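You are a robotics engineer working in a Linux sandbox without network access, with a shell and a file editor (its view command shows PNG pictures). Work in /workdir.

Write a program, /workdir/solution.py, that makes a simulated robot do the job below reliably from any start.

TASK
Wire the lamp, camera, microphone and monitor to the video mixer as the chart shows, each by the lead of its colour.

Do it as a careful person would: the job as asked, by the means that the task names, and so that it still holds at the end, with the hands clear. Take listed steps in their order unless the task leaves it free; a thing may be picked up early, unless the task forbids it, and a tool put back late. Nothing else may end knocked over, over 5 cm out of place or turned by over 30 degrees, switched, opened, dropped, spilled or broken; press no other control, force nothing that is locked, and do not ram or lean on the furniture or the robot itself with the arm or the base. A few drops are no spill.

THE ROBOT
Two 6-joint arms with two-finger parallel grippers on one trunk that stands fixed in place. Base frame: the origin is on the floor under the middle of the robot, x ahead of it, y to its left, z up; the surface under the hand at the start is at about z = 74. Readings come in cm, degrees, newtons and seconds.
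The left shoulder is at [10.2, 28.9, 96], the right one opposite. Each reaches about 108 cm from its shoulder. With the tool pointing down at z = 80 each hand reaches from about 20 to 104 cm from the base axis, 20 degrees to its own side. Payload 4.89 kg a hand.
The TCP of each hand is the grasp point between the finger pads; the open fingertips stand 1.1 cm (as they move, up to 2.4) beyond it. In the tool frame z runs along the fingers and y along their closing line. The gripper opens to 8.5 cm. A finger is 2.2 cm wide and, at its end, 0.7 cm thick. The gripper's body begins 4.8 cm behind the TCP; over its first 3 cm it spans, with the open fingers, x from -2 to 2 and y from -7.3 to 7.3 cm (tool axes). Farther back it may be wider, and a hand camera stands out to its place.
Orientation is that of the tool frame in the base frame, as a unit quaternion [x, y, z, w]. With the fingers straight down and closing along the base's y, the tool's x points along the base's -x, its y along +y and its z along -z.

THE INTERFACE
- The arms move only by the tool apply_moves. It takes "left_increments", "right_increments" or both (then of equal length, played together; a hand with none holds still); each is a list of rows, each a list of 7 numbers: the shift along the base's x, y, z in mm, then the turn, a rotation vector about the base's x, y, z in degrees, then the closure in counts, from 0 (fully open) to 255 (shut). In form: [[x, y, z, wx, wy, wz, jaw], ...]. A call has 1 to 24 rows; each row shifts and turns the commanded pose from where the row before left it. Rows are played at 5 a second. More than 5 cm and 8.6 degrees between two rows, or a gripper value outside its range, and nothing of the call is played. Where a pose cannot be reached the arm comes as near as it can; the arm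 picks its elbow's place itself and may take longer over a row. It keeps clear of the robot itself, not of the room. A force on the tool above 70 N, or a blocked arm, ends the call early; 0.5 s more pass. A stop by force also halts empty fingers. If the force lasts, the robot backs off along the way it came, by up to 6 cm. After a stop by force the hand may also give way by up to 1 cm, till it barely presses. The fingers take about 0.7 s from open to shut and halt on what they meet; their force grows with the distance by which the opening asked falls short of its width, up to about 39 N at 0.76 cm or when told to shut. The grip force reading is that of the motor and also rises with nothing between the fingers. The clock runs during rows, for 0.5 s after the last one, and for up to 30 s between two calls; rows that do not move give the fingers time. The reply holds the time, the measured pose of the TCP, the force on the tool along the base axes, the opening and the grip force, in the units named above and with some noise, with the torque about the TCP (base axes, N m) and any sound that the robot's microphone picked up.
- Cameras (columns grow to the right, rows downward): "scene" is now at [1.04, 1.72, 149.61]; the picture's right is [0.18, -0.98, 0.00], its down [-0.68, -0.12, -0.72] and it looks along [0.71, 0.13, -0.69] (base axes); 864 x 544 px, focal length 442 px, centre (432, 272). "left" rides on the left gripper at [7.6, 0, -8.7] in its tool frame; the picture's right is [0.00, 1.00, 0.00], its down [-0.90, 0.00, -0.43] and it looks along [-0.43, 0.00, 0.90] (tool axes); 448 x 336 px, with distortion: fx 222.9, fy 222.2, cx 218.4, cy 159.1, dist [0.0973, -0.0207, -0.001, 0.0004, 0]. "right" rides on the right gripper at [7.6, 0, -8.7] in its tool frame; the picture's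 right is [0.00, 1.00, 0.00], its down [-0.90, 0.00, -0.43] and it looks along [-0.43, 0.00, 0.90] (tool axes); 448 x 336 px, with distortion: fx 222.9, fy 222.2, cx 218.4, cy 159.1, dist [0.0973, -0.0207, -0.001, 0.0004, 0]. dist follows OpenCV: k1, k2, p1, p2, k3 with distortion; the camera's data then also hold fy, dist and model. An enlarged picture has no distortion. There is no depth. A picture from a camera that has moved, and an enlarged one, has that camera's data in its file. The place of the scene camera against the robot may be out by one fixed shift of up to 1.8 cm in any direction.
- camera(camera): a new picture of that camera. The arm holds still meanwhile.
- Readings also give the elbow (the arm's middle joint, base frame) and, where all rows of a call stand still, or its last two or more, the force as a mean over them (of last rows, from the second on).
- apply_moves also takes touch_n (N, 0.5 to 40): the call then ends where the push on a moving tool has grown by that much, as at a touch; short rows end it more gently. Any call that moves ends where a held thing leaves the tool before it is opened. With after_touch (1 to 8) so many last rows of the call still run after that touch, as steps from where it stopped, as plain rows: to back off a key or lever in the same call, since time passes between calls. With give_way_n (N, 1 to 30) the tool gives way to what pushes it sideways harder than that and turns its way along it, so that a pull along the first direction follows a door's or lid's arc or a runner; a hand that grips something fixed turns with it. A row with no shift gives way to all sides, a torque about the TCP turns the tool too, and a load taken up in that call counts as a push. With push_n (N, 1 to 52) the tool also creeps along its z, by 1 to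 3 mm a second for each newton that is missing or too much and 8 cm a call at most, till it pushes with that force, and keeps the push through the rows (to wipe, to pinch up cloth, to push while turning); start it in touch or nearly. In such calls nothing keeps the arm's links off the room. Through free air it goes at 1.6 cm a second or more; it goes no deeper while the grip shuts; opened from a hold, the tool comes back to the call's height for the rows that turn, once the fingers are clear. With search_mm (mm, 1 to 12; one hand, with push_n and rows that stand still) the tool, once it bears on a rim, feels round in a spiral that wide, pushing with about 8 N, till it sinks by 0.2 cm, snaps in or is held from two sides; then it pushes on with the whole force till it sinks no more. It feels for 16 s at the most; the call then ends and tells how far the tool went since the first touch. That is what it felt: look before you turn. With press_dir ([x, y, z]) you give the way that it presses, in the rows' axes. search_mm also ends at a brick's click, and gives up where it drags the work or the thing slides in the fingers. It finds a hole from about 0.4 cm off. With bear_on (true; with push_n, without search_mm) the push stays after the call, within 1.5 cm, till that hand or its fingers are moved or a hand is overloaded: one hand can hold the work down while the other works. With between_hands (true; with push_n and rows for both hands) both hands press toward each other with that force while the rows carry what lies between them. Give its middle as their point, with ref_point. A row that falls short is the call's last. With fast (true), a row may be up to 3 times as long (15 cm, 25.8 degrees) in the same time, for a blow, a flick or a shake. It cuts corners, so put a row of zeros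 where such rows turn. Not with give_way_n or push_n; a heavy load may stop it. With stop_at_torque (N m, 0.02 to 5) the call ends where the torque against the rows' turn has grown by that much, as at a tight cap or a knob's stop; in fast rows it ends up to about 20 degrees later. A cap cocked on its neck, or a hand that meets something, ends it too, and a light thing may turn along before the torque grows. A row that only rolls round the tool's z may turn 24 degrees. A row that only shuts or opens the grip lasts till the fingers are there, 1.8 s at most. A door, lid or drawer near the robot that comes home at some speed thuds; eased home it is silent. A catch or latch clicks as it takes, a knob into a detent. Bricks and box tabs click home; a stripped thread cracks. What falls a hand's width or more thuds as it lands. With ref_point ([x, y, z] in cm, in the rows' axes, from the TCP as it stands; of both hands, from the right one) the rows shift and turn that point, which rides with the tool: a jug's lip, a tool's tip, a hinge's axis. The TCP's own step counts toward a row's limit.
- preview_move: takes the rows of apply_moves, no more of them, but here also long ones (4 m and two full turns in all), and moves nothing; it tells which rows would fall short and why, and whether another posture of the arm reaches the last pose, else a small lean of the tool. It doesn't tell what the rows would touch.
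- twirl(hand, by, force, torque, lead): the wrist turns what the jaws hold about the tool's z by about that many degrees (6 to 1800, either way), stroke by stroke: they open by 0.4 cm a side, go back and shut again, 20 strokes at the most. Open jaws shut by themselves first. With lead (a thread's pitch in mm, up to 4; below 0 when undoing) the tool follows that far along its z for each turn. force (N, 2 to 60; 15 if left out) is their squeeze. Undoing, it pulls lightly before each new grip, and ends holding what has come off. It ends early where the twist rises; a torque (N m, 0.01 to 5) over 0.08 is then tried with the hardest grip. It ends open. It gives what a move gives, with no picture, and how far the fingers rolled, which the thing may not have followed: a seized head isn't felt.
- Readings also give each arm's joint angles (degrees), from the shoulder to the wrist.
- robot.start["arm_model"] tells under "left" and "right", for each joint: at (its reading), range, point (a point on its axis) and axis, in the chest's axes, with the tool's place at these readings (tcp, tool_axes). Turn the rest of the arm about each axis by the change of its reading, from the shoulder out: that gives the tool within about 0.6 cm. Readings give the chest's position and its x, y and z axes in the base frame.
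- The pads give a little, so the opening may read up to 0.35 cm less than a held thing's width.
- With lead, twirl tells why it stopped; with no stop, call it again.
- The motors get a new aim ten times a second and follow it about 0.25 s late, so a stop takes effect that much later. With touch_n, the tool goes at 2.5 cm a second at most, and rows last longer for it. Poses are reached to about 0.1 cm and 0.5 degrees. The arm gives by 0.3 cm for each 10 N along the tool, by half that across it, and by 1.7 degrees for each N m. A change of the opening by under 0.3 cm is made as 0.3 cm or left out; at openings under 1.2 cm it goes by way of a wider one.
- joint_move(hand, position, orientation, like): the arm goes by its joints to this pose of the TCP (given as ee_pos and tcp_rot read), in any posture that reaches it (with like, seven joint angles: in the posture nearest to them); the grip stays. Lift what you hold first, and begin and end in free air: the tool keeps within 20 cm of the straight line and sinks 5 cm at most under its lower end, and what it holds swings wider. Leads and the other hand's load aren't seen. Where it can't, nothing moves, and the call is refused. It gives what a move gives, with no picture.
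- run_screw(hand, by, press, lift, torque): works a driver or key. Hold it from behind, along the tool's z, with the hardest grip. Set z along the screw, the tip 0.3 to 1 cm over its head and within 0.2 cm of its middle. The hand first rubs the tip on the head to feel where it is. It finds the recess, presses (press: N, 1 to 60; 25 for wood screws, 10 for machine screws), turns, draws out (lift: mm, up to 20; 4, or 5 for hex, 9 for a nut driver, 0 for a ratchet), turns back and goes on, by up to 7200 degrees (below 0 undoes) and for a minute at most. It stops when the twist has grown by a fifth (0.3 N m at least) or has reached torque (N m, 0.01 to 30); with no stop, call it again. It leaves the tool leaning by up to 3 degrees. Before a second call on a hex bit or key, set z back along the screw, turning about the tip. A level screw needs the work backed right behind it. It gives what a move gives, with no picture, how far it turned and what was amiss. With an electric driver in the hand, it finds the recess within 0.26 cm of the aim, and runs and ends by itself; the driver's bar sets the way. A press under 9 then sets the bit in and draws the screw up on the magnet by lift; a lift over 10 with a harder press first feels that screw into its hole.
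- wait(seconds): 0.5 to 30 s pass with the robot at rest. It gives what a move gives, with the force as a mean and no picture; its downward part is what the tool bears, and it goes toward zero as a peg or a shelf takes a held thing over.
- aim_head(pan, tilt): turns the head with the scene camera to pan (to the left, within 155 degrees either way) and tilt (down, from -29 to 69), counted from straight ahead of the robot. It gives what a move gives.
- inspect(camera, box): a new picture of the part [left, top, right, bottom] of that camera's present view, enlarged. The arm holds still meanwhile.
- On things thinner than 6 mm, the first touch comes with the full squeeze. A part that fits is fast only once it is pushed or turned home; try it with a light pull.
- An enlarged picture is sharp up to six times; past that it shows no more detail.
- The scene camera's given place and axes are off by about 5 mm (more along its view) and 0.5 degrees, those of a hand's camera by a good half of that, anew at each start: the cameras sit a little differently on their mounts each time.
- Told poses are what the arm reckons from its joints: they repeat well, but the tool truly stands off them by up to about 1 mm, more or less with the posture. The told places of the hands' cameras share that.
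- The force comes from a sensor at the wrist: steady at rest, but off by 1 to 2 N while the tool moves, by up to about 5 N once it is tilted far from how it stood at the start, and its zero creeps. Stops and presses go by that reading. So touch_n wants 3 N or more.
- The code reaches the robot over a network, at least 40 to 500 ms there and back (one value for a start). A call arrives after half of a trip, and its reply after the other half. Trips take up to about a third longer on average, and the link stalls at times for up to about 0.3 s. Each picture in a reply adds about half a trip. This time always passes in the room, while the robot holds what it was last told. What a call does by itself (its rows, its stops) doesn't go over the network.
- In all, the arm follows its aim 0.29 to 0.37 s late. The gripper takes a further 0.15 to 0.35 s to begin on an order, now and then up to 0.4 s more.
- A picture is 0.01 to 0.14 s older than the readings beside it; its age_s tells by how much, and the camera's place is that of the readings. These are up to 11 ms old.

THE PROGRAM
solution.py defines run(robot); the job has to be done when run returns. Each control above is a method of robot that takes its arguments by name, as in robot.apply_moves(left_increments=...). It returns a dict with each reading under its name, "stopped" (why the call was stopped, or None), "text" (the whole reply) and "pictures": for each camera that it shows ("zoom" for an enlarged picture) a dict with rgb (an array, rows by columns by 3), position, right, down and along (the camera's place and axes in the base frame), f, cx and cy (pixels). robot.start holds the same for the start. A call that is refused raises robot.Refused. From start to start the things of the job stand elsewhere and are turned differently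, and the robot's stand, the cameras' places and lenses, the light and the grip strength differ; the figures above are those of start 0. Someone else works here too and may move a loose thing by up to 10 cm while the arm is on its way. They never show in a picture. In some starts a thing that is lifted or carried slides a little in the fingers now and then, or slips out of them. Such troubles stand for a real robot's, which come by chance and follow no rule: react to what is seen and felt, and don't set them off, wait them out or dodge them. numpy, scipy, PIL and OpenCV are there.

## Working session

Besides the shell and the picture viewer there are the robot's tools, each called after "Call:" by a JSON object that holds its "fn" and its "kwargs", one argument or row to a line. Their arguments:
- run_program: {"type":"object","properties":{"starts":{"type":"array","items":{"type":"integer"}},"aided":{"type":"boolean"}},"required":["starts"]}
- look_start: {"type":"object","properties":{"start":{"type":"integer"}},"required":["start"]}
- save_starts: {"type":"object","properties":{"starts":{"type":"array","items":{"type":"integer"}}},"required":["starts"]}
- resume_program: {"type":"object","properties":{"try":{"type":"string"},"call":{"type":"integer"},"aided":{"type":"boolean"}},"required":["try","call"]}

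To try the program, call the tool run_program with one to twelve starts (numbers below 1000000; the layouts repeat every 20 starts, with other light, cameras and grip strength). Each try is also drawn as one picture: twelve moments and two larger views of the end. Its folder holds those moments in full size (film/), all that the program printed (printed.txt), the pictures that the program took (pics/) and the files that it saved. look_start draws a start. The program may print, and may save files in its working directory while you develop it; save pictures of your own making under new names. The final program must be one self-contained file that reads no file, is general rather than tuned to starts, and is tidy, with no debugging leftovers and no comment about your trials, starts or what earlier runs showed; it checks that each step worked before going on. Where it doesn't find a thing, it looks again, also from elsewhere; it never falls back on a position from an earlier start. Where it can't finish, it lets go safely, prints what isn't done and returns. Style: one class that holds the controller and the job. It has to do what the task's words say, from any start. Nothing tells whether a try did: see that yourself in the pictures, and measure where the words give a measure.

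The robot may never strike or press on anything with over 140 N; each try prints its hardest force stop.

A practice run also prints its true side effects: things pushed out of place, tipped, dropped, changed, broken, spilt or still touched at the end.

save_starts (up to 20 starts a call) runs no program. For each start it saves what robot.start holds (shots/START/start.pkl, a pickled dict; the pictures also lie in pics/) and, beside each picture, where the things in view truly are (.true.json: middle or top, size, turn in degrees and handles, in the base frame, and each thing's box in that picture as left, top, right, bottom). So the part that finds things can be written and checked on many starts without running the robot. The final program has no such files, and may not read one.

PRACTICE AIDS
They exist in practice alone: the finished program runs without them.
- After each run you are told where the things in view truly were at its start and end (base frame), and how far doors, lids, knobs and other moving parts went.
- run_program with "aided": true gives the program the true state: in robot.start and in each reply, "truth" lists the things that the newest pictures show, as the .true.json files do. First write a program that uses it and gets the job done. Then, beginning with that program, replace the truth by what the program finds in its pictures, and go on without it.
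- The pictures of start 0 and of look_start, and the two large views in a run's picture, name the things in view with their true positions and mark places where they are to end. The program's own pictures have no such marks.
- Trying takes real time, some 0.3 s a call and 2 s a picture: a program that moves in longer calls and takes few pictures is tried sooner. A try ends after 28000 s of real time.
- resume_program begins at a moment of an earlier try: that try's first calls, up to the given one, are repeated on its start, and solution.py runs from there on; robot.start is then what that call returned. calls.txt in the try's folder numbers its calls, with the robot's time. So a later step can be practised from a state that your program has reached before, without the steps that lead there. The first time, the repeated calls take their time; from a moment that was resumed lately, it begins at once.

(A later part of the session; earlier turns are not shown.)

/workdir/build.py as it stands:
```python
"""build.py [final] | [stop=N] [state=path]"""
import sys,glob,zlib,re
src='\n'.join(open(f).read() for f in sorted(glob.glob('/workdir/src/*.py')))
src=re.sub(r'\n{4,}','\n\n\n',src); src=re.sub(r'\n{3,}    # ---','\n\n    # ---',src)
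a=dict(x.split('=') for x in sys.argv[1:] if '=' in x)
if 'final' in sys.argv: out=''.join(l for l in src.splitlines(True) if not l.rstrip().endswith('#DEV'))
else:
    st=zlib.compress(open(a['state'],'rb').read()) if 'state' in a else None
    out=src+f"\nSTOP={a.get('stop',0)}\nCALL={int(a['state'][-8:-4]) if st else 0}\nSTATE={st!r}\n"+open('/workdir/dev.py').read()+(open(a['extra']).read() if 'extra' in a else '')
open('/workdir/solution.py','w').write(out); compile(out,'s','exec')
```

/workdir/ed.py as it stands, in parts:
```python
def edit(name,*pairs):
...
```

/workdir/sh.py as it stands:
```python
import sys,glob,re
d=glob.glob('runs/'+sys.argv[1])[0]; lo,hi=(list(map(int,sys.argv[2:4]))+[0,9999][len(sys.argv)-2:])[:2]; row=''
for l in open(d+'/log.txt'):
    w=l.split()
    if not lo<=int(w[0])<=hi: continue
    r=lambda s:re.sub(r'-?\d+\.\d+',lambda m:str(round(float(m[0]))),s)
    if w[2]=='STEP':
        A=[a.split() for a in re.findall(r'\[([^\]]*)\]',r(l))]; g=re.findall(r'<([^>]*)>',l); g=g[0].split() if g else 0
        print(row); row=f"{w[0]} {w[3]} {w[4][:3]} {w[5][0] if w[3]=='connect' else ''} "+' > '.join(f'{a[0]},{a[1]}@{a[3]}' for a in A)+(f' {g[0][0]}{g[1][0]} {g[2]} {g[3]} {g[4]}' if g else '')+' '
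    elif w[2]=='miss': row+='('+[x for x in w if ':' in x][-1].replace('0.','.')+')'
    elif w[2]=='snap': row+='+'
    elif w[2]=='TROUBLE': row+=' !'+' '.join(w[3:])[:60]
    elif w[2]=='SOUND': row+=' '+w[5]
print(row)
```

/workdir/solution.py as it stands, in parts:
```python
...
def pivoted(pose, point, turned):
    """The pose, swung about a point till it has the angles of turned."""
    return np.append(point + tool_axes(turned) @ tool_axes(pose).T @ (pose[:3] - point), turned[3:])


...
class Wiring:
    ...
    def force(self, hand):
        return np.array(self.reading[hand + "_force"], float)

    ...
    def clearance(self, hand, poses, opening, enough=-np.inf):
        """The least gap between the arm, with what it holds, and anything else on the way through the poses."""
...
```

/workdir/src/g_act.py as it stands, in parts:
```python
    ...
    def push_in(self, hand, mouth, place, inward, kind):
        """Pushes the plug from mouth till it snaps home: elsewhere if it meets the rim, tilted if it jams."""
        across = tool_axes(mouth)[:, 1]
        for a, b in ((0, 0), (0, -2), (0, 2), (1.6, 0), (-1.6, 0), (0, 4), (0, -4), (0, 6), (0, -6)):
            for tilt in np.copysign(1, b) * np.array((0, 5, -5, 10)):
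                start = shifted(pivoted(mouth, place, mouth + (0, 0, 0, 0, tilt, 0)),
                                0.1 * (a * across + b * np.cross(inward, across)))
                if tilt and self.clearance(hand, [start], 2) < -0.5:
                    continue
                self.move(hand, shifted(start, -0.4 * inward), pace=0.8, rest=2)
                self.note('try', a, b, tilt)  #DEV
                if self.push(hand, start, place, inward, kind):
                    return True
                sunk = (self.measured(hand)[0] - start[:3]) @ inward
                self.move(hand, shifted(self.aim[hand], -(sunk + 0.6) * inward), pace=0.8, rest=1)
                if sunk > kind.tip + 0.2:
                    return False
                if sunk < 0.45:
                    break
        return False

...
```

```bash
cd /workdir && cp src_075/g_act.py src/g_act.py && cat > e4.py <<'E'
from ed import edit
edit('g_act',
('''if tilt and self.clearance(hand, [start], 2) < -0.5:''','''if tilt and self.clearance(hand, [start], 2) < -0.7:'''),
('''        """One push, giving way sideways but bearing down so that the thing stays put; True at the snap."""
        free, depths, aside, twist, self.sounds = self.force(hand), [-0.4], np.zeros(3), 0, []
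''','''        """One push, giving way sideways; True at the snap.

        It bears down so that a device stays put, and raises the plug's tail again if that has wedged it.
        """
        free, depths, pushes, aside, twist, self.sounds = self.force(hand), [-0.4], [0], np.zeros(3), 0, []
'''),
('''            depths.append(sunk)
''','''            depths.append(sunk)
            pushes.append(push)
'''),
('''            sliding = sunk > kind.tip + (0.35 if push > 13 else 1.0)
''','''            sliding = sunk > kind.tip + (1.0 if push < 13 else 0.35 if inward[2] else 0.6)
'''),
('''(60, 60, 36), -0.13, 0.13)
''','''(60, 60, 36), -0.13, 0.13)
                raised = pivoted(start, place - kind.tip * inward, start - (0, 0, 0, 0, 2.5, 0))
                if not inward[2] and min(pushes[-2:]) > 11.5 and self.clearance(hand, [raised], 2) > -0.7:
                    start = raised
                    trace.append('^')  #DEV
'''))
E
python e4.py && python build.py state=runs/075_start513/state_0221.pkl stop=240 && sed -i 's/np.copysign(1, b) \* np.array((0, 5, -5, 10))/np.array((4, 5, -5, 10))/' solution.py
```

```text
(no output)
```

Call:
{"fn": "resume_program", "kwargs": {
  "try": "075_start513",
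  "call": 221
}}

```text
start 513: the program ran to its end; ended at 469 s after 46 calls; force stops 0; side effects: none; picture: runs/083_start513/film.png
truly, at the start (base frame, cm): red lead middle [72.8, 36.7, 74.3]; red plug middle [64.9, 45.7, 74.6], turned -92.0 degrees; red plug middle [64.6, 31.7, 74.6], turned -92.0 degrees; blue lead middle [68.5, 22.1, 74.5]; blue plug middle [55.9, 25.1, 74.6], turned -52.0 degrees; blue plug middle [64.5, 14.0, 74.6], turned -52.0 degrees; yellow lead middle [75.6, -12.3, 74.3]; yellow plug middle [67.3, -21.8, 74.6], turned -75.0 degrees; yellow plug middle [63.8, -8.2, 74.6], turned -75.0 degrees; green lead middle [67.7, -18.1, 74.3]; green plug middle [60.1, -27.8, 74.6], turned -72.0 degrees; green plug middle [55.8, -14.5, 74.6], turned -72.0 degrees; video camera middle [80.2, 23.5, 82.0], turned -92.0 degrees; desk microphone middle [81.6, -12.0, 84.1], turned -90.0 degrees; field monitor middle [83.1, -25.1, 83.0], turned -90.0 degrees; video lamp middle [82.0, 36.4, 84.2], turned -84.0 degrees
truly, at the end (base frame, cm): red lead middle [70.9, 37.2, 75.2]; red plug middle [66.3, 44.2, 74.6], turned -111.0 degrees; red plug middle [75.0, 35.6, 77.0], turned 97.0 degrees; blue lead middle [60.7, 22.8, 75.1]; blue plug middle [57.3, 7.8, 74.6], turned 26.0 degrees; blue plug middle [72.7, 23.8, 77.0], turned 88.0 degrees; yellow lead middle [68.0, -10.7, 74.5]; yellow plug middle [57.0, -21.0, 74.6], turned -73.0 degrees; yellow plug middle [63.7, -11.1, 74.7], turned -64.0 degrees; green lead middle [67.9, -12.2, 74.8]; green plug middle [76.0, -25.0, 77.0], turned 88.0 degrees; green plug middle [55.1, -10.5, 74.6], turned -50.0 degrees; brown carton right bottom flap middle [61.5, 81.5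, 74.6], turned to -0.0 degrees (shut 90.0, open 0.0)
truly, parts that move: brown carton right bottom flap turns from 90 (shut) to 0 (open) degrees: -0 at the start, -0 to -0 on the way, -0 at the end
Setback with the MIC lead: the plug did not go in
Not plugged in: LAMP lead at the mixer, CAMERA lead at the mixer, MIC lead at the device, MIC lead at the mixer, MONITOR lead at the mixer
```

```bash
cd /workdir && d=$(ls -d runs/*_start513 | tail -1); echo $d; grep 'snap\|miss\|unwedge\|seated\|TROU' $d/log.txt | cut -c1-200; tail -10 $d/moves.txt | cut -c1-160
```

```text
runs/083_start513
255 t445 miss 0.43:2 0.59:7 0.68:10 0.90:11 1.04:15 1.34:11 1.39:15 1.62:16 ^ 1.81:11 2.17:14 [-14.2 0 7.3] [0 -0.04 -0.65]
257 t448 TROUBLE the plug did not go in
256 r [71.4 -11.9 78.3 0 21.2 0] dev [0.45 -0.03 0.29] [0.5 -0.4 0.3] F [13 2 4]
257 r [69.7 -11.9 79.1 0 19.7 0] dev [-0.4 0.02 -0.29] [-0.2 0.4 0.1] F [1 1 2]
258 r [64.7 -10.6 79.8 -153.3 17.5 0] dev [-0.05 -0.02 -0.01] [-0.1 0.1 -0.2] F [1 -0 -1]
259 r [64.7 -10.6 77.8 -153.3 17.5 0] dev [-0.04 -0.03 -0] [0.1 -0.3 -0.1] F [2 -0 -1]
260 r [64.7 -10.6 76.8 -153.3 17.5 0] dev [-0 -0.02 0.01] [-0.1 0.2 0.4] F [1 1 -0]
261 r [64.7 -10.6 76.8 -153.3 17.5 0] dev [-0 -0.02 0.01] [-0.1 0.2 0.4] F [1 1 -0]
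262 r [64.7 -10.6 78.3 -153.3 17.5 0] dev [-0.04 0.06 -0.03] [-0.1 0.2 -0.2] F [1 0 -1]
263 r [64.7 -10.6 78.3 -153.3 17.5 0] dev [-0.06 0.04 -0.05] [-0.1 -0.1 -0.1] F [2 0 -1]
264 r [64.7 -10.6 81.8 -153.3 17.5 0] dev [0.01 0.02 0.02] [0 -0.2 -0.1] F [2 1 -1]
267 r [38 -56 103 0 0 0] dev [0 0 0.03] [0 0.1 -0.2] F [0 1 -1]
```

```bash
cd /workdir && sed -i 's/min(pushes\[-2:\]) > 11.5/max(pushes[:-1]) > 12.5/' src/g_act.py && python build.py state=runs/075_start513/state_0221.pkl stop=240 && sed -i 's/np.copysign(1, b) \* np.array((0, 5, -5, 10))/np.array((4, 5, -5, 10))/' solution.py
```

```text
(no output)
```

Call:
{"fn": "resume_program", "kwargs": {
  "try": "075_start513",
  "call": 221
}}

```text
start 513: the program ran to its end; ended at 457 s after 39 calls; force stops 0; side effects: none; picture: runs/084_start513/film.png
truly, at the start (base frame, cm): red lead middle [72.8, 36.7, 74.3]; red plug middle [64.9, 45.7, 74.6], turned -92.0 degrees; red plug middle [64.6, 31.7, 74.6], turned -92.0 degrees; blue lead middle [68.5, 22.1, 74.5]; blue plug middle [55.9, 25.1, 74.6], turned -52.0 degrees; blue plug middle [64.5, 14.0, 74.6], turned -52.0 degrees; yellow lead middle [75.6, -12.3, 74.3]; yellow plug middle [67.3, -21.8, 74.6], turned -75.0 degrees; yellow plug middle [63.8, -8.2, 74.6], turned -75.0 degrees; green lead middle [67.7, -18.1, 74.3]; green plug middle [60.1, -27.8, 74.6], turned -72.0 degrees; green plug middle [55.8, -14.5, 74.6], turned -72.0 degrees; video camera middle [80.2, 23.5, 82.0], turned -92.0 degrees; desk microphone middle [81.6, -12.0, 84.1], turned -90.0 degrees; field monitor middle [83.1, -25.1, 83.0], turned -90.0 degrees; video lamp middle [82.0, 36.4, 84.2], turned -84.0 degrees
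truly, at the end (base frame, cm): red lead middle [70.9, 37.2, 75.2]; red plug middle [66.3, 44.2, 74.6], turned -111.0 degrees; red plug middle [75.0, 35.6, 77.0], turned 97.0 degrees; blue lead middle [60.7, 22.8, 75.1]; blue plug middle [57.3, 7.8, 74.6], turned 26.0 degrees; blue plug middle [72.7, 23.8, 77.0], turned 88.0 degrees; yellow lead middle [67.3, -14.1, 75.1]; yellow plug middle [57.0, -21.1, 74.6], turned -87.0 degrees; yellow plug middle [75.5, -11.9, 77.0], turned 90.0 degrees; green lead middle [68.8, -13.7, 74.8]; green plug middle [76.0, -25.0, 77.0], turned 89.0 degrees; green plug middle [55.9, -14.3, 74.6], turned -56.0 degrees; brown carton right bottom flap middle [61.5, 81.5, 74.6], turned to -0.0 degrees (shut 90.0, open 0.0)
truly, parts that move: brown carton right bottom flap turns from 90 (shut) to 0 (open) degrees: -0 at the start, -0 to -0 on the way, -0 at the end
Not plugged in: LAMP lead at the mixer, CAMERA lead at the mixer, MIC lead at the mixer, MONITOR lead at the mixer
```

```bash
cd /workdir && d=$(ls -d runs/*_start513 | tail -1); echo $d; grep 'snap\|miss\|unwedge\|seated\|TROU' $d/log.txt | cut -c1-200; tail -10 $d/moves.txt | cut -c1-160
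```

```text
runs/084_start513
256 t448 snap 0.46:2 0.64:4 0.79:6 0.97:11 0.98:15 1.21:14 ^ 1.59:11 ^ 1.68:15 ^ 1.89:14 ^ 2.35:9 ^ 2.49:12 [-12.3 -0.4 8.6] [0 -0.1 -0.73]
251 r [73.3 -12.1 78.4 1.1 24 0] dev [-0.39 0.09 0.31] [0.4 0.1 -0.1] F [-14 0 8]
252 r [73.6 -12 78.4 1.1 21.5 0] dev [-0.23 0.09 0.2] [0.1 0 -0] F [-10 -1 6]
253 r [73.9 -12.1 78.4 1.1 19 0] dev [-0.36 0.1 0.3] [0.4 -0 0] F [-15 0 8]
254 r [74.2 -12 78.5 1.1 16.5 0] dev [-0.37 0.12 0.34] [0.1 -0.1 0.1] F [-13 0 8]
255 r [74.5 -12 78.6 1.1 14 0] dev [-0.13 0.09 0.37] [0.3 -0.2 -0] F [-8 0 8]
256 r [74.8 -12 78.6 1.1 11.5 0] dev [-0.21 0.11 0.45] [0.4 -0.3 -0.3] F [-12 -0 10] heard: snap
257 r [74.5 -12 78.6 1.1 11.5 0] dev [0.08 0.1 0.44] [0.5 -0.6 -0.1] F [-1 2 6]
258 r [74.5 -12 78.6 1.1 11.5 0] dev [0.08 0.1 0.44] [0.5 -0.7 -0.2] F [0 1 0]
259 r [72.8 -12.1 83.3 1.1 11.5 0] dev [0 -0.09 -0.42] [-0.3 0.7 0.4] F [1 1 1]
260 r [38 -56 103 0 0 0] dev [-0.08 -0.03 -0.09] [-0.2 -0.2 0] F [0 2 -0]
```

```bash
cd /workdir && rm -rf src_085 && cp -r src src_085 && python build.py
```

```text
(no output)
```

Call:
{"fn": "run_program", "kwargs": {
  "starts": [520,521,523,526,527,529,530,532,533,537,538,539]
}}

```text
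start 520: the program ran to its end; ended at 723 s after 440 calls; force stops 0; side effects: none; picture: runs/085_start520/film.png
truly, at the start (base frame, cm): red lead middle [85.6, 35.9, 74.4]; red plug middle [79.4, 46.6, 74.6], turned -107.0 degrees; red plug middle [72.9, 31.3, 74.6], turned -104.0 degrees; blue lead middle [85.8, 35.5, 74.3]; blue plug middle [73.9, 39.4, 74.6], turned -77.0 degrees; blue plug middle [78.1, 25.4, 74.6], turned -69.0 degrees; yellow lead middle [82.7, 13.1, 74.3]; yellow plug middle [72.9, 5.3, 74.6], turned -85.0 degrees; yellow plug middle [71.7, 19.2, 74.6], turned -85.0 degrees; green lead middle [78.7, -7.6, 74.3]; green plug middle [68.1, -13.9, 74.6], turned -94.0 degrees; green plug middle [69.0, 0.1, 74.6], turned -94.0 degrees; video camera middle [91.0, 29.1, 82.1], turned -87.0 degrees; field monitor middle [91.5, -19.0, 83.0], turned -90.0 degrees; desk microphone middle [91.5, -7.0, 84.0], turned -90.0 degrees; video lamp middle [98.6, 44.0, 84.2], turned -72.0 degrees
truly, at the end (base frame, cm): red lead middle [86.1, 30.0, 79.4]; red plug middle [92.1, 18.3, 80.3], turned -96.0 degrees; red plug middle [91.8, 41.8, 77.0], turned 108.0 degrees; blue lead middle [87.9, 21.4, 83.2]; blue plug middle [83.6, 28.7, 76.9], turned 94.0 degrees; blue plug middle [91.7, 14.3, 80.4], turned -97.0 degrees; yellow lead middle [86.7, 2.0, 79.6]; yellow plug middle [90.8, 6.4, 80.1], turned -97.0 degrees; yellow plug middle [84.6, -7.0, 77.0], turned 89.0 degrees; green lead middle [84.7, -10.6, 80.0]; green plug middle [84.4, -18.9, 77.0], turned 87.0 degrees; green plug middle [90.3, 2.4, 80.4], turned -97.0 degrees
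truly, parts that move: brown carton right wall turns from 90 (shut) to 0 (open) degrees: 2 at the start, 2 to 2 on the way, 2 at the end; brown carton right bottom flap turns from 90 (shut) to 0 (open) degrees: -0 at the start, -0 to -0 on the way, -0 at the end
All four leads are plugged in.

start 521: the program ran to its end; ended at 806 s after 463 calls; force stops 0; side effects: none; picture: runs/085_start521/film.png
truly, at the start (base frame, cm): red lead middle [70.3, 39.9, 74.3]; red plug middle [58.9, 44.9, 74.6], turned -79.0 degrees; red plug middle [61.5, 31.2, 74.6], turned -79.0 degrees; blue lead middle [76.2, 13.5, 74.3]; blue plug middle [67.3, 22.2, 74.6], turned -100.0 degrees; blue plug middle [64.9, 8.4, 74.6], turned -100.0 degrees; yellow lead middle [70.5, -12.4, 74.3]; yellow plug middle [64.0, -23.1, 74.6], turned -66.0 degrees; yellow plug middle [58.1, -10.4, 74.6], turned -66.0 degrees; green lead middle [66.8, -27.4, 74.3]; green plug middle [57.2, -35.1, 74.6], turned -86.0 degrees; green plug middle [56.1, -21.2, 74.6], turned -85.0 degrees; video camera middle [81.8, 23.3, 82.1], turned -91.0 degrees; desk microphone middle [84.0, -11.9, 84.0], turned -90.0 degrees; video lamp middle [83.8, 37.1, 84.2], turned -80.0 degrees; field monitor middle [86.3, -26.5, 83.0], turned -104.0 degrees
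truly, at the end (base frame, cm): red lead middle [73.7, 24.1, 78.8]; red plug middle [81.1, 13.0, 80.3], turned -91.0 degrees; red plug middle [76.8, 35.8, 77.0], turned 101.0 degrees; blue lead middle [76.7, 13.5, 79.0]; blue plug middle [74.2, 23.3, 77.0], turned 93.0 degrees; blue plug middle [81.0, 9.0, 80.3], turned -93.0 degrees; yellow lead middle [78.9, -3.4, 81.8]; yellow plug middle [77.2, -12.0, 77.0], turned 90.0 degrees; yellow plug middle [80.8, 1.0, 80.1], turned -91.0 degrees; green lead middle [79.7, -12.5, 83.9]; green plug middle [79.5, -24.7, 77.0], turned 75.0 degrees; green plug middle [80.8, -3.0, 80.3], turned -92.0 degrees
truly, parts that move: brown carton right bottom flap turns from 90 (shut) to 0 (open) degrees: -0 at the start, -0 to -0 on the way, -0 at the end; brown carton back wall turns from 90 (shut) to 0 (open) degrees: 178 at the start, 178 to 178 on the way, 178 at the end
All four leads are plugged in.

start 523: the program ran to its end; ended at 786 s after 486 calls; force stops 0; side effects: none; picture: runs/085_start523/film.png
truly, at the start (base frame, cm): red lead middle [74.8, 39.3, 74.3]; red plug middle [65.5, 47.5, 74.6], turned -97.0 degrees; red plug middle [63.8, 33.6, 74.6], turned -97.0 degrees; blue lead middle [71.9, 13.8, 74.4]; blue plug middle [68.2, 19.6, 74.6], turned -122.0 degrees; blue plug middle [60.9, 7.7, 74.6], turned -122.0 degrees; yellow lead middle [69.1, -4.5, 74.3]; yellow plug middle [60.2, -13.4, 74.6], turned -79.0 degrees; yellow plug middle [57.5, 0.4, 74.6], turned -79.0 degrees; green lead middle [70.3, -20.0, 74.4]; green plug middle [59.9, -21.5, 74.6], turned -107.0 degrees; green plug middle [64.1, -8.2, 74.6], turned -107.0 degrees; video lamp middle [81.0, 38.4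, 84.3], turned -81.0 degrees; video camera middle [81.9, 24.0, 82.0], turned -92.0 degrees; field monitor middle [80.1, -24.4, 83.0], turned -92.0 degrees; red tape gun middle [72.4, 60.4, 76.9], turned 10.0 degrees
truly, at the end (base frame, cm): red lead middle [74.5, 23.8, 79.2]; red plug middle [74.0, 37.2, 76.9], turned 100.0 degrees; red plug middle [79.4, 13.6, 80.3], turned -87.0 degrees; blue lead middle [77.4, 17.0, 82.2]; blue plug middle [74.3, 24.3, 77.0], turned 89.0 degrees; blue plug middle [79.6, 9.6, 80.4], turned -87.0 degrees; yellow lead middle [75.7, -8.6, 79.1]; yellow plug middle [79.9, 1.7, 80.1], turned -87.0 degrees; yellow plug middle [74.7, -12.0, 77.0], turned 89.0 degrees; green lead middle [71.6, -12.0, 78.6]; green plug middle [80.1, -2.3, 80.4], turned -88.0 degrees; green plug middle [73.0, -24.1, 77.0], turned 86.0 degrees
truly, parts that move: brown carton right bottom flap turns from 90 (shut) to 0 (open) degrees: -0 at the start, -0 to -0 on the way, -0 at the end; brown carton right wall turns from 90 (shut) to 0 (open) degrees: 2 at the start, 2 to 2 on the way, 2 at the end
Setback with the MONITOR lead: the plug did not go in
All four leads are plugged in.

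start 526: the program ran to its end; ended at 1087 s after 540 calls; force stops 0; side effects: none; picture: runs/085_start526/film.png
truly, at the start (base frame, cm): red lead middle [72.4, 28.3, 74.5]; red plug middle [67.3, 30.0, 74.6], turned -93.0 degrees; red plug middle [66.6, 16.0, 74.6], turned -93.0 degrees; blue lead middle [70.1, 11.9, 74.5]; blue plug middle [66.0, 24.5, 74.6], turned -123.0 degrees; blue plug middle [58.4, 12.8, 74.6], turned -123.0 degrees; yellow lead middle [75.3, 4.6, 74.3]; yellow plug middle [64.6, -1.9, 74.6], turned -93.0 degrees; yellow plug middle [65.2, 12.1, 74.6], turned -93.0 degrees; green lead middle [70.6, -23.7, 74.3]; green plug middle [63.0, -31.2, 74.6], turned -73.0 degrees; green plug middle [59.0, -17.7, 74.6], turned -73.0 degrees; video lamp middle [80.1, 37.0, 84.2], turned -87.0 degrees; video camera middle [79.6, 23.6, 82.0], turned -87.0 degrees; desk microphone middle [79.3, -11.6, 84.0], turned -91.0 degrees; red tape gun middle [72.4, 60.4, 76.9], turned 10.0 degrees
truly, at the end (base frame, cm): red lead middle [73.1, 25.2, 80.1]; red plug middle [73.1, 36.6, 77.0], turned 94.0 degrees; red plug middle [78.9, 13.2, 80.3], turned -88.0 degrees; blue lead middle [73.1, 18.7, 80.4]; blue plug middle [79.0, 9.2, 80.3], turned 92.0 degrees; blue plug middle [72.0, 23.3, 77.0], turned 93.0 degrees; yellow lead middle [74.1, -6.4, 79.1]; yellow plug middle [72.4, -11.5, 77.0], turned 89.0 degrees; yellow plug middle [79.2, 1.2, 80.1], turned -89.0 degrees; green lead middle [75.8, -14.3, 81.6]; green plug middle [74.0, -24.7, 76.9], turned 92.0 degrees; green plug middle [79.3, -2.8, 80.4], turned -89.0 degrees
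truly, parts that move: brown carton right bottom flap turns from 90 (shut) to 0 (open) degrees: -0 at the start, -0 to -0 on the way, -0 at the end; brown carton back bottom flap turns from 90 (shut) to 0 (open) degrees: 0 at the start, 0 to 0 on the way, 0 at the end; brown carton right wall turns from 90 (shut) to 0 (open) degrees: 2 at the start, 2 to 2 on the way, 2 at the end
All four leads are plugged in.

start 527: the program ran to its end; ended at 799 s after 435 calls; force stops 0; side effects: none; picture: runs/085_start527/film.png
truly, at the start (base frame, cm): red lead middle [72.8, 25.1, 74.4]; red plug middle [67.6, 36.1, 74.6], turned -119.0 degrees; red plug middle [60.3, 24.2, 74.6], turned -120.0 degrees; blue lead middle [74.4, 22.4, 74.3]; blue plug middle [64.6, 30.3, 74.6], turned -96.0 degrees; blue plug middle [63.8, 16.3, 74.6], turned -95.0 degrees; yellow lead middle [78.5, -7.9, 74.3]; yellow plug middle [68.3, -15.2, 74.6], turned -89.0 degrees; yellow plug middle [67.9, -1.2, 74.6], turned -89.0 degrees; green lead middle [64.9, -31.4, 74.3]; green plug middle [54.9, -38.7, 74.6], turned -88.0 degrees; green plug middle [54.5, -24.7, 74.6], turned -88.0 degrees; field monitor middle [81.5, -29.0, 83.0], turned -90.0 degrees; desk microphone middle [81.5, -17.1, 84.0], turned -90.0 degrees; video camera middle [86.1, 18.5, 82.0], turned -93.0 degrees; video lamp middle [83.4, 32.6, 84.2], turned -75.0 degrees
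truly, at the end (base frame, cm): red lead middle [74.9, 20.6, 80.2]; red plug middle [79.7, 8.5, 80.3], turned -90.0 degrees; red plug middle [76.6, 30.7, 77.0], turned 107.0 degrees; blue lead middle [77.0, 15.7, 79.3]; blue plug middle [79.7, 4.5, 80.4], turned -90.0 degrees; blue plug middle [78.5, 18.8, 77.0], turned 89.0 degrees; yellow lead middle [76.9, -8.4, 79.9]; yellow plug middle [74.8, -17.0, 77.0], turned 90.0 degrees; yellow plug middle [79.7, -3.5, 80.1], turned -90.0 degrees; green lead middle [76.5, -17.8, 83.1]; green plug middle [74.3, -28.9, 76.9], turned 89.0 degrees; green plug middle [79.7, -7.5, 80.4], turned -89.0 degrees; brown carton right bottom flap middle [61.5, 76.5, 74.6], turned to -0.0 degrees (shut 90.0, open 0.0); brown carton back bottom flap middle [61.1, 80.0, 75.3], turned to 0.0 degrees (shut 90.0, open 0.0)
truly, parts that move: brown carton right bottom flap turns from 90 (shut) to 0 (open) degrees: -0 at the start, -0 to -0 on the way, -0 at the end; brown carton back bottom flap turns from 90 (shut) to 0 (open) degrees: 0 at the start, 0 to 0 on the way, 0 at the end; brown carton right wall turns from 90 (shut) to 0 (open) degrees: 2 at the start, 2 to 2 on the way, 2 at the end
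All four leads are plugged in.

start 529: the program ran to its end; ended at 768 s after 426 calls; force stops 0; side effects: none; picture: runs/085_start529/film.png
truly, at the start (base frame, cm): red lead middle [74.5, 33.7, 74.3]; red plug middle [70.4, 40.4, 74.6], turned -119.0 degrees; red plug middle [63.5, 28.2, 74.6], turned -119.0 degrees; blue lead middle [71.5, 15.5, 74.3]; blue plug middle [59.6, 19.5, 74.6], turned -61.0 degrees; blue plug middle [66.3, 7.2, 74.6], turned -61.0 degrees; yellow lead middle [69.2, -1.5, 74.3]; yellow plug middle [62.0, -11.7, 74.6], turned -68.0 degrees; yellow plug middle [56.8, 1.3, 74.6], turned -68.0 degrees; green lead middle [69.3, -27.5, 74.3]; green plug middle [59.4, -34.9, 74.6], turned -88.0 degrees; green plug middle [58.8, -20.9, 74.6], turned -88.0 degrees; field monitor middle [81.5, -24.0, 83.0], turned -90.0 degrees; desk microphone middle [81.4, -11.3, 84.0], turned -86.0 degrees; video camera middle [80.8, 24.2, 82.0], turned -92.0 degrees; video lamp middle [84.7, 37.4, 84.2], turned -92.0 degrees
truly, at the end (base frame, cm): red lead middle [78.8, 28.8, 80.1]; red plug middle [77.6, 37.6, 77.1], turned 91.0 degrees; red plug middle [79.7, 14.0, 80.3], turned -90.0 degrees; blue lead middle [74.4, 18.4, 79.0]; blue plug middle [79.7, 10.0, 80.3], turned -89.0 degrees; blue plug middle [73.2, 24.5, 76.9], turned 87.0 degrees; yellow lead middle [73.9, -8.1, 79.4]; yellow plug middle [74.6, -11.8, 77.0], turned 94.0 degrees; yellow plug middle [79.8, 2.0, 80.1], turned -89.0 degrees; green lead middle [75.1, -11.2, 78.7]; green plug middle [74.4, -24.0, 77.0], turned 90.0 degrees; green plug middle [79.9, -2.0, 80.4], turned -90.0 degrees; brown carton right bottom flap middle [61.5, 81.5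, 74.6], turned to -0.0 degrees (shut 90.0, open 0.0)
truly, parts that move: brown carton right bottom flap turns from 90 (shut) to 0 (open) degrees: -0 at the start, -0 to -0 on the way, -0 at the end
All four leads are plugged in.

start 530: the program ran to its end; ended at 969 s after 558 calls; force stops 0; side effects: none; picture: runs/085_start530/film.png
truly, at the start (base frame, cm): red lead middle [70.4, 47.2, 74.3]; red plug middle [58.0, 46.5, 74.6], turned -52.0 degrees; red plug middle [66.6, 35.4, 74.6], turned -52.0 degrees; blue lead middle [70.8, 8.4, 74.3]; blue plug middle [65.2, 19.5, 74.6], turned -119.0 degrees; blue plug middle [58.5, 7.3, 74.6], turned -119.0 degrees; yellow lead middle [68.8, -0.3, 74.4]; yellow plug middle [62.6, -11.3, 74.6], turned -63.0 degrees; yellow plug middle [56.3, 1.2, 74.6], turned -63.0 degrees; green lead middle [70.6, -22.2, 74.3]; green plug middle [64.2, -32.8, 74.6], turned -66.0 degrees; green plug middle [58.5, -20.0, 74.6], turned -66.0 degrees; video camera middle [80.1, 24.0, 82.0], turned -90.0 degrees; field monitor middle [81.6, -24.0, 83.0], turned -90.0 degrees; desk microphone middle [81.5, -12.0, 84.0], turned -90.0 degrees; video lamp middle [83.9, 38.7, 84.2], turned -74.0 degrees
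truly, at the end (base frame, cm): red lead middle [72.6, 24.8, 78.8]; red plug middle [79.0, 13.2, 80.3], turned -84.0 degrees; red plug middle [77.1, 36.7, 77.0], turned 106.0 degrees; blue lead middle [74.3, 12.0, 79.3]; blue plug middle [72.6, 24.0, 77.0], turned 91.0 degrees; blue plug middle [79.4, 9.2, 80.4], turned 94.0 degrees; yellow lead middle [74.9, -0.5, 78.0]; yellow plug middle [74.7, -12.0, 77.0], turned 90.0 degrees; yellow plug middle [80.2, 1.2, 80.1], turned -84.0 degrees; green lead middle [77.1, -15.9, 79.9]; green plug middle [74.5, -23.9, 77.0], turned 90.0 degrees; green plug middle [80.6, -2.8, 80.4], turned -86.0 degrees; brown carton right bottom flap middle [61.5, 81.5, 74.6], turned to -0.0 degrees (shut 90.0, open 0.0)
truly, parts that move: brown carton right bottom flap turns from 90 (shut) to 0 (open) degrees: -0 at the start, -0 to -0 on the way, -0 at the end; brown carton back bottom flap turns from 90 (shut) to 0 (open) degrees: 0 at the start, 0 to 0 on the way, 0 at the end
All four leads are plugged in.

start 532: the program ran to its end; ended at 1219 s after 703 calls; force stops 0; side effects: none; picture: runs/085_start532/film.png
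truly, at the start (base frame, cm): red lead middle [72.3, 39.6, 74.3]; red plug middle [65.4, 49.9, 74.6], turned -112.0 degrees; red plug middle [60.2, 36.9, 74.6], turned -112.0 degrees; blue lead middle [74.1, 19.6, 74.6]; blue plug middle [71.1, 26.0, 74.6], turned -110.0 degrees; blue plug middle [66.4, 12.8, 74.6], turned -110.0 degrees; yellow lead middle [73.2, -3.3, 74.3]; yellow plug middle [61.2, -6.8, 74.6], turned -107.0 degrees; yellow plug middle [65.4, 6.5, 74.6], turned -107.0 degrees; green lead middle [67.6, -18.7, 74.3]; green plug middle [60.3, -28.6, 74.6], turned -71.0 degrees; green plug middle [55.7, -15.4, 74.6], turned -71.0 degrees; video lamp middle [79.4, 41.6, 84.3], turned -86.0 degrees; video camera middle [81.8, 28.4, 82.0], turned -92.0 degrees; field monitor middle [81.8, -20.7, 83.0], turned -97.0 degrees; desk microphone middle [84.2, -6.9, 84.0], turned -89.0 degrees
truly, at the end (base frame, cm): red lead middle [72.0, 30.3, 79.2]; red plug middle [78.4, 18.0, 80.4], turned -87.0 degrees; red plug middle [72.4, 41.1, 77.0], turned 96.0 degrees; blue lead middle [70.1, 20.5, 78.3]; blue plug middle [78.4, 13.9, 80.4], turned -89.0 degrees; blue plug middle [74.2, 28.7, 76.9], turned 88.0 degrees; yellow lead middle [71.9, -2.9, 78.4]; yellow plug middle [78.5, 5.8, 80.1], turned -89.0 degrees; yellow plug middle [77.4, -7.0, 77.0], turned 91.0 degrees; green lead middle [70.9, -7.3, 82.5]; green plug middle [74.8, -19.8, 77.0], turned 83.0 degrees; green plug middle [78.5, 1.9, 80.4], turned -90.0 degrees
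truly, parts that move: brown carton right bottom flap turns from 90 (shut) to 0 (open) degrees: -0 at the start, -0 to -0 on the way, -0 at the end; brown carton right wall turns from 90 (shut) to 0 (open) degrees: 2 at the start, 2 to 2 on the way, 2 at the end
Setback with the MONITOR lead: the green plug does not show clearly
Setback with the MONITOR lead: a cable lies against the green plug
Setback with the MONITOR lead: a cable lies against the green plug
Setback with the CAMERA lead: stopped in row 2 (left hand): the held thing left the tool; the commanded pose is now the measured one
All four leads are plugged in.

start 533: the program ran to its end; ended at 935 s after 475 calls; force stops 0; side effects: none; picture: runs/085_start533/film.png
truly, at the start (base frame, cm): red lead middle [72.8, 36.7, 74.3]; red plug middle [64.9, 45.7, 74.6], turned -92.0 degrees; red plug middle [64.6, 31.7, 74.6], turned -92.0 degrees; blue lead middle [68.5, 22.1, 74.5]; blue plug middle [55.9, 25.1, 74.6], turned -52.0 degrees; blue plug middle [64.5, 14.0, 74.6], turned -52.0 degrees; yellow lead middle [75.6, -12.3, 74.3]; yellow plug middle [67.3, -21.8, 74.6], turned -75.0 degrees; yellow plug middle [63.8, -8.2, 74.6], turned -75.0 degrees; green lead middle [67.7, -18.1, 74.3]; green plug middle [60.1, -27.8, 74.6], turned -72.0 degrees; green plug middle [55.8, -14.5, 74.6], turned -72.0 degrees; video lamp middle [82.0, 36.4, 84.2], turned -84.0 degrees; video camera middle [80.2, 23.5, 82.0], turned -92.0 degrees; desk microphone middle [81.6, -12.0, 84.1], turned -90.0 degrees; field monitor middle [83.1, -25.1, 83.0], turned -90.0 degrees
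truly, at the end (base frame, cm): red lead middle [73.3, 27.0, 80.4]; red plug middle [78.3, 13.3, 80.3], turned -92.0 degrees; red plug middle [75.0, 35.6, 77.0], turned 98.0 degrees; blue lead middle [70.2, 19.2, 79.5]; blue plug middle [78.1, 9.3, 80.4], turned -92.0 degrees; blue plug middle [72.6, 23.7, 77.0], turned 90.0 degrees; yellow lead middle [69.8, -6.8, 78.4]; yellow plug middle [77.8, 1.3, 80.1], turned -93.0 degrees; yellow plug middle [74.7, -11.8, 77.0], turned 89.0 degrees; green lead middle [75.4, -11.7, 77.9]; green plug middle [76.0, -25.1, 77.0], turned 90.0 degrees; green plug middle [77.6, -2.7, 80.4], turned -93.0 degrees
truly, parts that move: brown carton right bottom flap turns from 90 (shut) to 0 (open) degrees: -0 at the start, -0 to -0 on the way, -0 at the end; brown carton back wall turns from 90 (shut) to 0 (open) degrees: 178 at the start, 178 to 178 on the way, 178 at the end
All four leads are plugged in.

start 537: the program ran to its end; ended at 727 s after 378 calls; force stops 0; side effects: none; picture: runs/085_start537/film.png
truly, at the start (base frame, cm): red lead middle [71.0, 24.1, 74.3]; red plug middle [60.0, 30.0, 74.6], turned -84.0 degrees; red plug middle [61.5, 16.0, 74.6], turned -84.0 degrees; blue lead middle [68.6, 12.5, 74.4]; blue plug middle [60.8, 22.1, 74.6], turned -107.0 degrees; blue plug middle [56.9, 8.7, 74.6], turned -106.0 degrees; yellow lead middle [72.4, -0.3, 74.4]; yellow plug middle [62.3, -1.1, 74.6], turned -107.0 degrees; yellow plug middle [66.4, 12.3, 74.6], turned -107.0 degrees; green lead middle [68.4, -31.3, 74.3]; green plug middle [56.1, -32.4, 74.6], turned -119.0 degrees; green plug middle [63.0, -20.2, 74.6], turned -119.0 degrees; video lamp middle [87.1, 38.3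, 84.2], turned -69.0 degrees; video camera middle [82.0, 24.0, 82.1], turned -90.0 degrees; red tape gun middle [72.4, 60.4, 76.9], turned 10.0 degrees; field monitor middle [81.9, -24.3, 83.0], turned -91.0 degrees
truly, at the end (base frame, cm): red lead middle [76.8, 25.1, 77.6]; red plug middle [80.4, 35.8, 77.0], turned 110.0 degrees; red plug middle [79.7, 13.5, 80.3], turned -90.0 degrees; blue lead middle [78.1, 14.5, 82.4]; blue plug middle [74.4, 23.8, 77.0], turned 95.0 degrees; blue plug middle [79.6, 9.5, 80.3], turned -91.0 degrees; yellow lead middle [72.4, -3.3, 77.9]; yellow plug middle [79.6, 1.5, 80.1], turned -91.0 degrees; yellow plug middle [76.5, -11.7, 77.0], turned 93.0 degrees; green lead middle [76.6, -10.8, 80.9]; green plug middle [74.9, -24.2, 77.0], turned 89.0 degrees; green plug middle [79.6, -2.5, 80.4], turned -91.0 degrees; brown carton right bottom flap middle [61.5, 81.5, 74.6], turned to -0.0 degrees (shut 90.0, open 0.0)
truly, parts that move: brown carton right bottom flap turns from 90 (shut) to 0 (open) degrees: -0 at the start, -0 to -0 on the way, -0 at the end
All four leads are plugged in.

start 538: the program ran to its end; ended at 722 s after 403 calls; force stops 0; side effects: none; picture: runs/085_start538/film.png
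truly, at the start (base frame, cm): red lead middle [68.5, 41.6, 74.3]; red plug middle [57.8, 47.8, 74.6], turned -86.0 degrees; red plug middle [58.9, 33.8, 74.6], turned -86.0 degrees; blue lead middle [68.8, 7.6, 74.4]; blue plug middle [58.3, 10.5, 74.6], turned -80.0 degrees; blue plug middle [60.7, -3.3, 74.6], turned -80.0 degrees; yellow lead middle [72.8, 0.9, 75.1]; yellow plug middle [69.1, -1.4, 74.6], turned -76.0 degrees; yellow plug middle [65.7, 12.2, 74.6], turned -76.0 degrees; green lead middle [67.0, -16.4, 74.3]; green plug middle [56.8, -23.3, 74.6], turned -91.0 degrees; green plug middle [56.9, -9.3, 74.6], turned -91.0 degrees; video camera middle [82.0, 24.0, 82.0], turned -90.0 degrees; field monitor middle [81.5, -25.6, 83.0], turned -97.0 degrees; desk microphone middle [83.3, -11.3, 84.0], turned -91.0 degrees; video lamp middle [82.2, 36.5, 84.2], turned -86.0 degrees
truly, at the end (base frame, cm): red lead middle [73.5, 26.8, 80.1]; red plug middle [77.7, 13.0, 80.3], turned -89.0 degrees; red plug middle [75.2, 35.9, 77.0], turned 97.0 degrees; blue lead middle [70.4, 14.9, 77.7]; blue plug middle [77.7, 9.0, 80.3], turned -89.0 degrees; blue plug middle [74.4, 24.0, 77.0], turned 90.0 degrees; yellow lead middle [73.6, -6.3, 79.4]; yellow plug middle [76.5, -11.2, 77.0], turned 90.0 degrees; yellow plug middle [77.7, 1.0, 80.1], turned -90.0 degrees; green lead middle [76.5, -13.2, 82.7]; green plug middle [74.5, -24.7, 77.0], turned 83.0 degrees; green plug middle [77.7, -3.0, 80.4], turned -90.0 degrees
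Setback with the MIC lead: the plug has slid in the fingers
All four leads are plugged in.

start 539: the program ran to its end; ended at 702 s after 334 calls; force stops 0; side effects: none; picture: runs/085_start539/film.png
truly, at the start (base frame, cm): red lead middle [74.6, 37.8, 74.3]; red plug middle [66.4, 47.1, 74.6], turned -104.0 degrees; red plug middle [63.0, 33.5, 74.6], turned -104.0 degrees; blue lead middle [77.5, 15.3, 74.4]; blue plug middle [67.1, 19.8, 74.6], turned -76.0 degrees; blue plug middle [70.4, 6.2, 74.6], turned -76.0 degrees; yellow lead middle [75.4, 4.1, 74.3]; yellow plug middle [63.6, -0.2, 74.6], turned -104.0 degrees; yellow plug middle [66.9, 13.4, 74.6], turned -104.0 degrees; green lead middle [71.6, -17.4, 74.3]; green plug middle [63.3, -26.5, 74.6], turned -77.0 degrees; green plug middle [60.1, -12.9, 74.6], turned -77.0 degrees; field monitor middle [88.2, -24.4, 83.0], turned -88.0 degrees; video lamp middle [85.9, 36.9, 84.2], turned -97.0 degrees; red tape gun middle [77.4, 60.4, 76.9], turned 10.0 degrees; desk microphone middle [91.2, -11.5, 84.0], turned -93.0 degrees
truly, at the end (base frame, cm): red lead middle [80.8, 26.8, 81.6]; red plug middle [78.8, 37.7, 77.0], turned 84.0 degrees; red plug middle [84.5, 13.6, 80.3], turned -87.0 degrees; blue lead middle [80.3, 20.3, 78.1]; blue plug middle [84.7, 9.6, 80.4], turned -88.0 degrees; blue plug middle [80.3, 23.5, 76.9], turned 91.0 degrees; yellow lead middle [82.6, -8.6, 79.6]; yellow plug middle [84.9, 1.6, 80.1], turned 91.0 degrees; yellow plug middle [84.3, -11.1, 77.0], turned 87.0 degrees; green lead middle [83.5, -13.2, 82.4]; green plug middle [81.1, -24.6, 77.0], turned 91.0 degrees; green plug middle [85.1, -2.4, 80.4], turned -88.0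 degrees
truly, parts that move: brown carton right bottom flap turns from 90 (shut) to 0 (open) degrees: -0 at the start, -0 to -0 on the way, -0 at the end
All four leads are plugged in.
```

```bash
cd /workdir; for s in 523 532 538 530 526; do echo == $s; python sh.py 085_start$s | cut -c1-200; done; grep -h '\^' runs/085_*/log.txt | cut -c1-170; grep 'seated?\|HELD BACK\|SOUND' runs/085_*/log.txt | cut -c1-150; ls runs/085_start520 runs/085_start520/film | head -60 | tr '\n' ' '
```

```text
== 523

39 free LAM  64,34@173 rT -20 0.20 0 
97 connect CAM F 68,20@148 lF 20 0.15 0 +
128 connect LAM F 65,48@142 lF 12 0.15 0 +
157 connect MON F 64,-8@162 rF 12 0.15 0 +
188 connect MIC F 58,0@189 rF 20 0.15 0 +
221 connect LAM T 55,34@74 lT 34 0.15 0 +
257 connect MON T 57,-22@30 rT 34 0.15 0 (.27:9)(.01:9)(.41:15)(-.00:11)(.03:9)(.40:15)(.02:9)(-.01:12)(.03:10) !the plug did not go in
341 connect MON T 60,-20@42 rT 34 0.15 0 (.55:26)(.26:11)+
413 connect CAM T 61,8@132 lT 34 0.15 0 +
449 connect MIC T 60,-14@168 rT 34 0.15 0 +
== 532

35 free MIC  66,7@162 rT -20 0.20 0 
93 free LAM  60,37@158 rT -20 0.20 35 
151 connect MIC F 56,7@185 rF 20 0.15 0 +
184 shift MON  60,-29@199 > 58,-15@-80 rT 0 0.20 0 
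206 connect MON F 55,-15@200 rF 20 0.15 0  !the green plug does not show clearly
218 shift CAM  71,26@160 > 61,22@20 lT 0 0.20 0 
240 connect CAM F 66,13@174 lF 20 0.15 0 +
271 tug CAM  53,28@5 > 59,22@95 
313 shift LAM  65,52@136 > 57,54@-20 lT 0 0.20 0 
335 connect LAM F 56,37@188 lF 20 0.15 0 +
366 shift MIC  62,-7@154 > 59,-3@-60 rT 0 0.20 0 
388 shift MIC  59,-3@130 > 57,8@-80 rT 0 0.20 0 
410 shift MON  55,-15@200 > 57,-23@100 rT 0 0.55 0 
432 connect MON F 57,-23@275 rF 20 0.15 0  !a cable lies against the green plug
442 connect MON F 57,-23@275 rF 20 0.15 0  !a cable lies against the green plug
452 shift MIC  58,7@107 > 57,15@-80 lT 0 0.20 0 
474 shift MON  57,-23@275 > 57,-20@80 lF 35 0.55 0 
499 connect MON F 54,-18@374 rF 20 0.15 0 +
528 connect LAM T 60,50@121 lT 34 0.15 0 +
564 connect MON T 64,-20@53 lT 34 0.15 0 +
601 connect CAM T 65,15@291 lT 34 0.15 0 +
638 press_home CAM    !stopped in row 2 (left hand): the held thing left the tool; 
651 press_home CAM   
666 connect MIC T 58,13@100 lT 34 0.15 0 +
== 538

35 connect MON F 57,-23@180 lF 20 0.15 0 +
68 shift MON  56,-9@211 > 59,-22@100 rT 0 0.20 0 
90 connect LAM F 59,34@185 lF 20 0.15 0 +
121 shift MIC  66,12@194 > 62,5@60 lT 0 0.55 0 
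143 connect CAM F 61,-3@190 lF 20 0.15 0 +
174 connect MIC F 69,-1@194 lF 20 0.15 0  !the plug has slid in the fingers
204 shift MIC  70,-1@194 > 62,-4@20 rT 0 0.55 0 
226 connect MIC F 62,-4@198 rF 20 0.15 0 +
259 connect MON T 59,-23@280 rT 34 0.15 0 +
295 connect LAM T 61,43@140 lT 34 0.15 0 +
330 connect MIC T 60,7@209 lT 34 0.15 0 +
367 connect CAM T 57,11@305 lT 34 0.15 0 +
== 530

35 free CAM  65,19@151 lT -20 0.20 0 
94 connect LAM F 66,35@218 lF 20 0.15 0 +
125 connect MON F 64,-33@204 rF 12 0.15 0 +
156 connect MIC F 63,-11@207 rF 20 0.15 0 +
189 connect CAM F 56,19@180 rF 20 0.15 0 +
221 connect MON T 58,-20@204 rT 34 0.15 0 +
265 connect LAM T 57,47@246 lT 34 0.15 0 +
302 shift CAM  57,7@167 > 61,29@-100 lT 0 0.20 0 
324 shift MIC  54,5@215 > 57,-9@100 lT 0 0.20 0 
346 shift CAM  55,14@101 > 57,25@-100 lT 0 0.20 0 
368 shift MIC  54,1@242 > 56,-13@100 rT 0 0.20 0 
390 shift CAM  52,9@131 > 55,27@-100 lT 0 0.20 0 
412 shift MIC  52,4@223 > 56,-19@100 lT 0 0.20 0 
435 shift CAM  51,-1@183 > 55,21@-100 rT 0 0.20 0 
458 connect MIC T 54,-1@252 rT 34 0.15 0 +
495 shift CAM  70,14@176 > 62,14@0 lT 0 0.20 0 
517 connect CAM T 65,13@174 lT 28 0.15 0 +
== 526

37 free MIC  65,-2@177 rT -20 0.20 0 
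95 connect MON F 63,-31@197 rF 20 0.15 0 +
126 shift MIC  56,-2@161 > 58,6@-100 rT 0 0.20 0 
148 shift LAM  66,16@177 > 59,19@-20 lT 0 0.20 0 
170 connect MIC F 57,6@109 rF 20 0.15 0 +
201 shift MON  59,-17@216 > 57,-28@80 rT 0 0.20 0 
223 shift CAM  58,13@146 > 60,2@100 lT 0 0.20 0 
245 shift CAM  59,0@221 > 56,-17@80 rT 0 0.20 0 
267 shift CAM  65,21@99 > 61,-2@80 lT 0 0.55 0 
289 shift LAM  67,30@164 > 62,31@-20 lT 0 0.20 0 
311 connect LAM F 62,31@160 lF 12 0.15 0 +
342 shift LAM  58,18@126 > 62,41@-100 lT 0 0.20 0 
364 connect CAM F 57,-15@230 lF 20 0.15 0 +
395 connect LAM T 62,40@33 rT 34 0.15 0 +
432 connect MON T 56,-28@254 rT 34 0.15 0 +
467 connect CAM T 58,-1@225 lT 34 0.15 0 +
503 connect MIC T 65,12@124 lT 34 0.15 0 +
388 t789 snap 0.34:5 0.48:8 0.55:13 0.60:18 ^ 1.02:12 [-12.3 -0.8 5.3] [-0 0.04 -0.37]
114 t216 snap 0.32:7 0.48:7 0.60:13 0.71:16 ^ 0.81:19 ^ 1.12:17 [-16.9 -0.1 10] [-0 -0.05 -0.28]
runs/085_start520/log.txt:185 t301 seated? LAMP False (0.16, 0.16) 0.97 0.97
runs/085_start520/log.txt:251 t417 seated? LAMP False (0.15, 0.15) 0.99 0.99
runs/085_start520/log.txt:319 t531 seated? LAMP False (0.15, 0.15) 0.99 0.99
runs/085_start520/log.txt:403 t664 seated? LAMP False (0.15, 0.15) 1.00 1.00
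runs/085_start520/log.txt:440 t723 seated? LAMP False (0.16, 0.16) 0.97 0.97
runs/085_start529/log.txt:121 t225 seated? LAMP False (0.22, 0.22) 0.90 0.90
runs/085_start529/log.txt:136 t251 seated? LAMP False (0.22, 0.22) 0.96 0.96
runs/085_start529/log.txt:151 t277 seated? LAMP False (0.19, 0.19) 0.94 0.94
runs/085_start529/log.txt:173 t319 seated? LAMP False (0.18, 0.18) 0.94 0.94
runs/085_start529/log.txt:204 t375 seated? LAMP False (0.19, 0.19) 0.96 0.96
runs/085_start529/log.txt:226 t416 seated? LAMP False (0.19, 0.19) 0.96 0.96
runs/085_start529/log.txt:257 t468 seated? LAMP False (0.19, 0.19) 0.97 0.97
runs/085_start529/log.txt:292 t533 seated? LAMP False (0.28, 0.28) 0.97 0.97
runs/085_start529/log.txt:314 t572 seated? LAMP False (0.27, 0.27) 0.97 0.97
runs/085_start529/log.txt:350 t638 seated? LAMP False (0.27, 0.27) 0.99 0.99
runs/085_start529/log.txt:385 t700 seated? LAMP False (0.28, 0.28) 0.97 0.97
runs/085_start529/log.txt:426 t767 seated? LAMP False (0.26, 0.26) 0.97 0.97
runs/085_start532/log.txt:313 t548 seated? CAMERA False (0.19, 0.19) 0.99 0.99
runs/085_start532/log.txt:335 t584 seated? CAMERA False (0.18, 0.18) 1.00 1.00
runs/085_start532/log.txt:366 t636 seated? CAMERA False (0.19, 0.19) 0.99 0.99
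runs/085_start532/log.txt:388 t674 seated? CAMERA False (0.18, 0.18) 1.00 1.00
runs/085_start532/log.txt:410 t715 seated? CAMERA False (0.18, 0.18) 0.99 0.99
runs/085_start532/log.txt:432 t753 seated? CAMERA False (0.18, 0.18) 1.00 1.00
runs/085_start532/log.txt:442 t772 seated? CAMERA False (0.19, 0.19) 0.99 0.99
runs/085_start532/log.txt:452 t793 seated? CAMERA False (0.18, 0.18) 1.00 1.00
runs/085_start532/log.txt:474 t832 seated? CAMERA False (0.19, 0.19) 1.00 1.00
runs/085_start532/log.txt:499 t877 seated? CAMERA False (0.18, 0.18) 1.00 1.00
runs/085_start532/log.txt:528 t920 seated? CAMERA False (0.19, 0.19) 1.00 1.00
runs/085_start532/log.txt:564 t983 seated? CAMERA False (0.18, 0.19) 0.99 0.99
runs/085_start532/log.txt:601 t1050 seated? CAMERA False (0.19, 0.20) 1.00 1.00
runs/085_start532/log.txt:638 t1113 seated? CAMERA False (0.21, 0.22) 1.00 1.00
runs/085_start532/log.txt:651 t1135 seated? CAMERA False (0.33, 0.32) 0.81 0.94
runs/085_start533/log.txt:475 t934 seated? LAMP True (0.02, -0.00) 0.66 0.93
runs/085_start539/log.txt:296 t624 seated? LAMP True (0.01, 0.02) 0.63 0.94
runs/085_start539/log.txt:334 t700 seated? LAMP True (0.01, 0.02) 0.63 0.94
runs/085_start520: calls.txt film film.png log.txt moves.txt pics printed.txt solution.py state_0032.pkl state_0087.pkl state_0148.pkl state_0181.pkl state_0214.pkl state_0247.pkl state_0278.pkl state_0315.pkl state_0361.pkl state_0399.pkl state_0436.pkl sv_0035.jpg sv_0093.jpg sv_0154.jpg sv_0185.jpg sv_0218.jpg sv_0251.jpg sv_0282.jpg sv_0319.jpg sv_0365.jpg sv_0403.jpg sv_0440.jpg  runs/085_start520/film: 00_0s.png 01_40s.png 02_63s.png 03_106s.png 04_134s.png 05_176s.png 06_219s.png 07_275s.png 08_351s.png 09_492s.png 10_612s.png 11_723s.png 
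```

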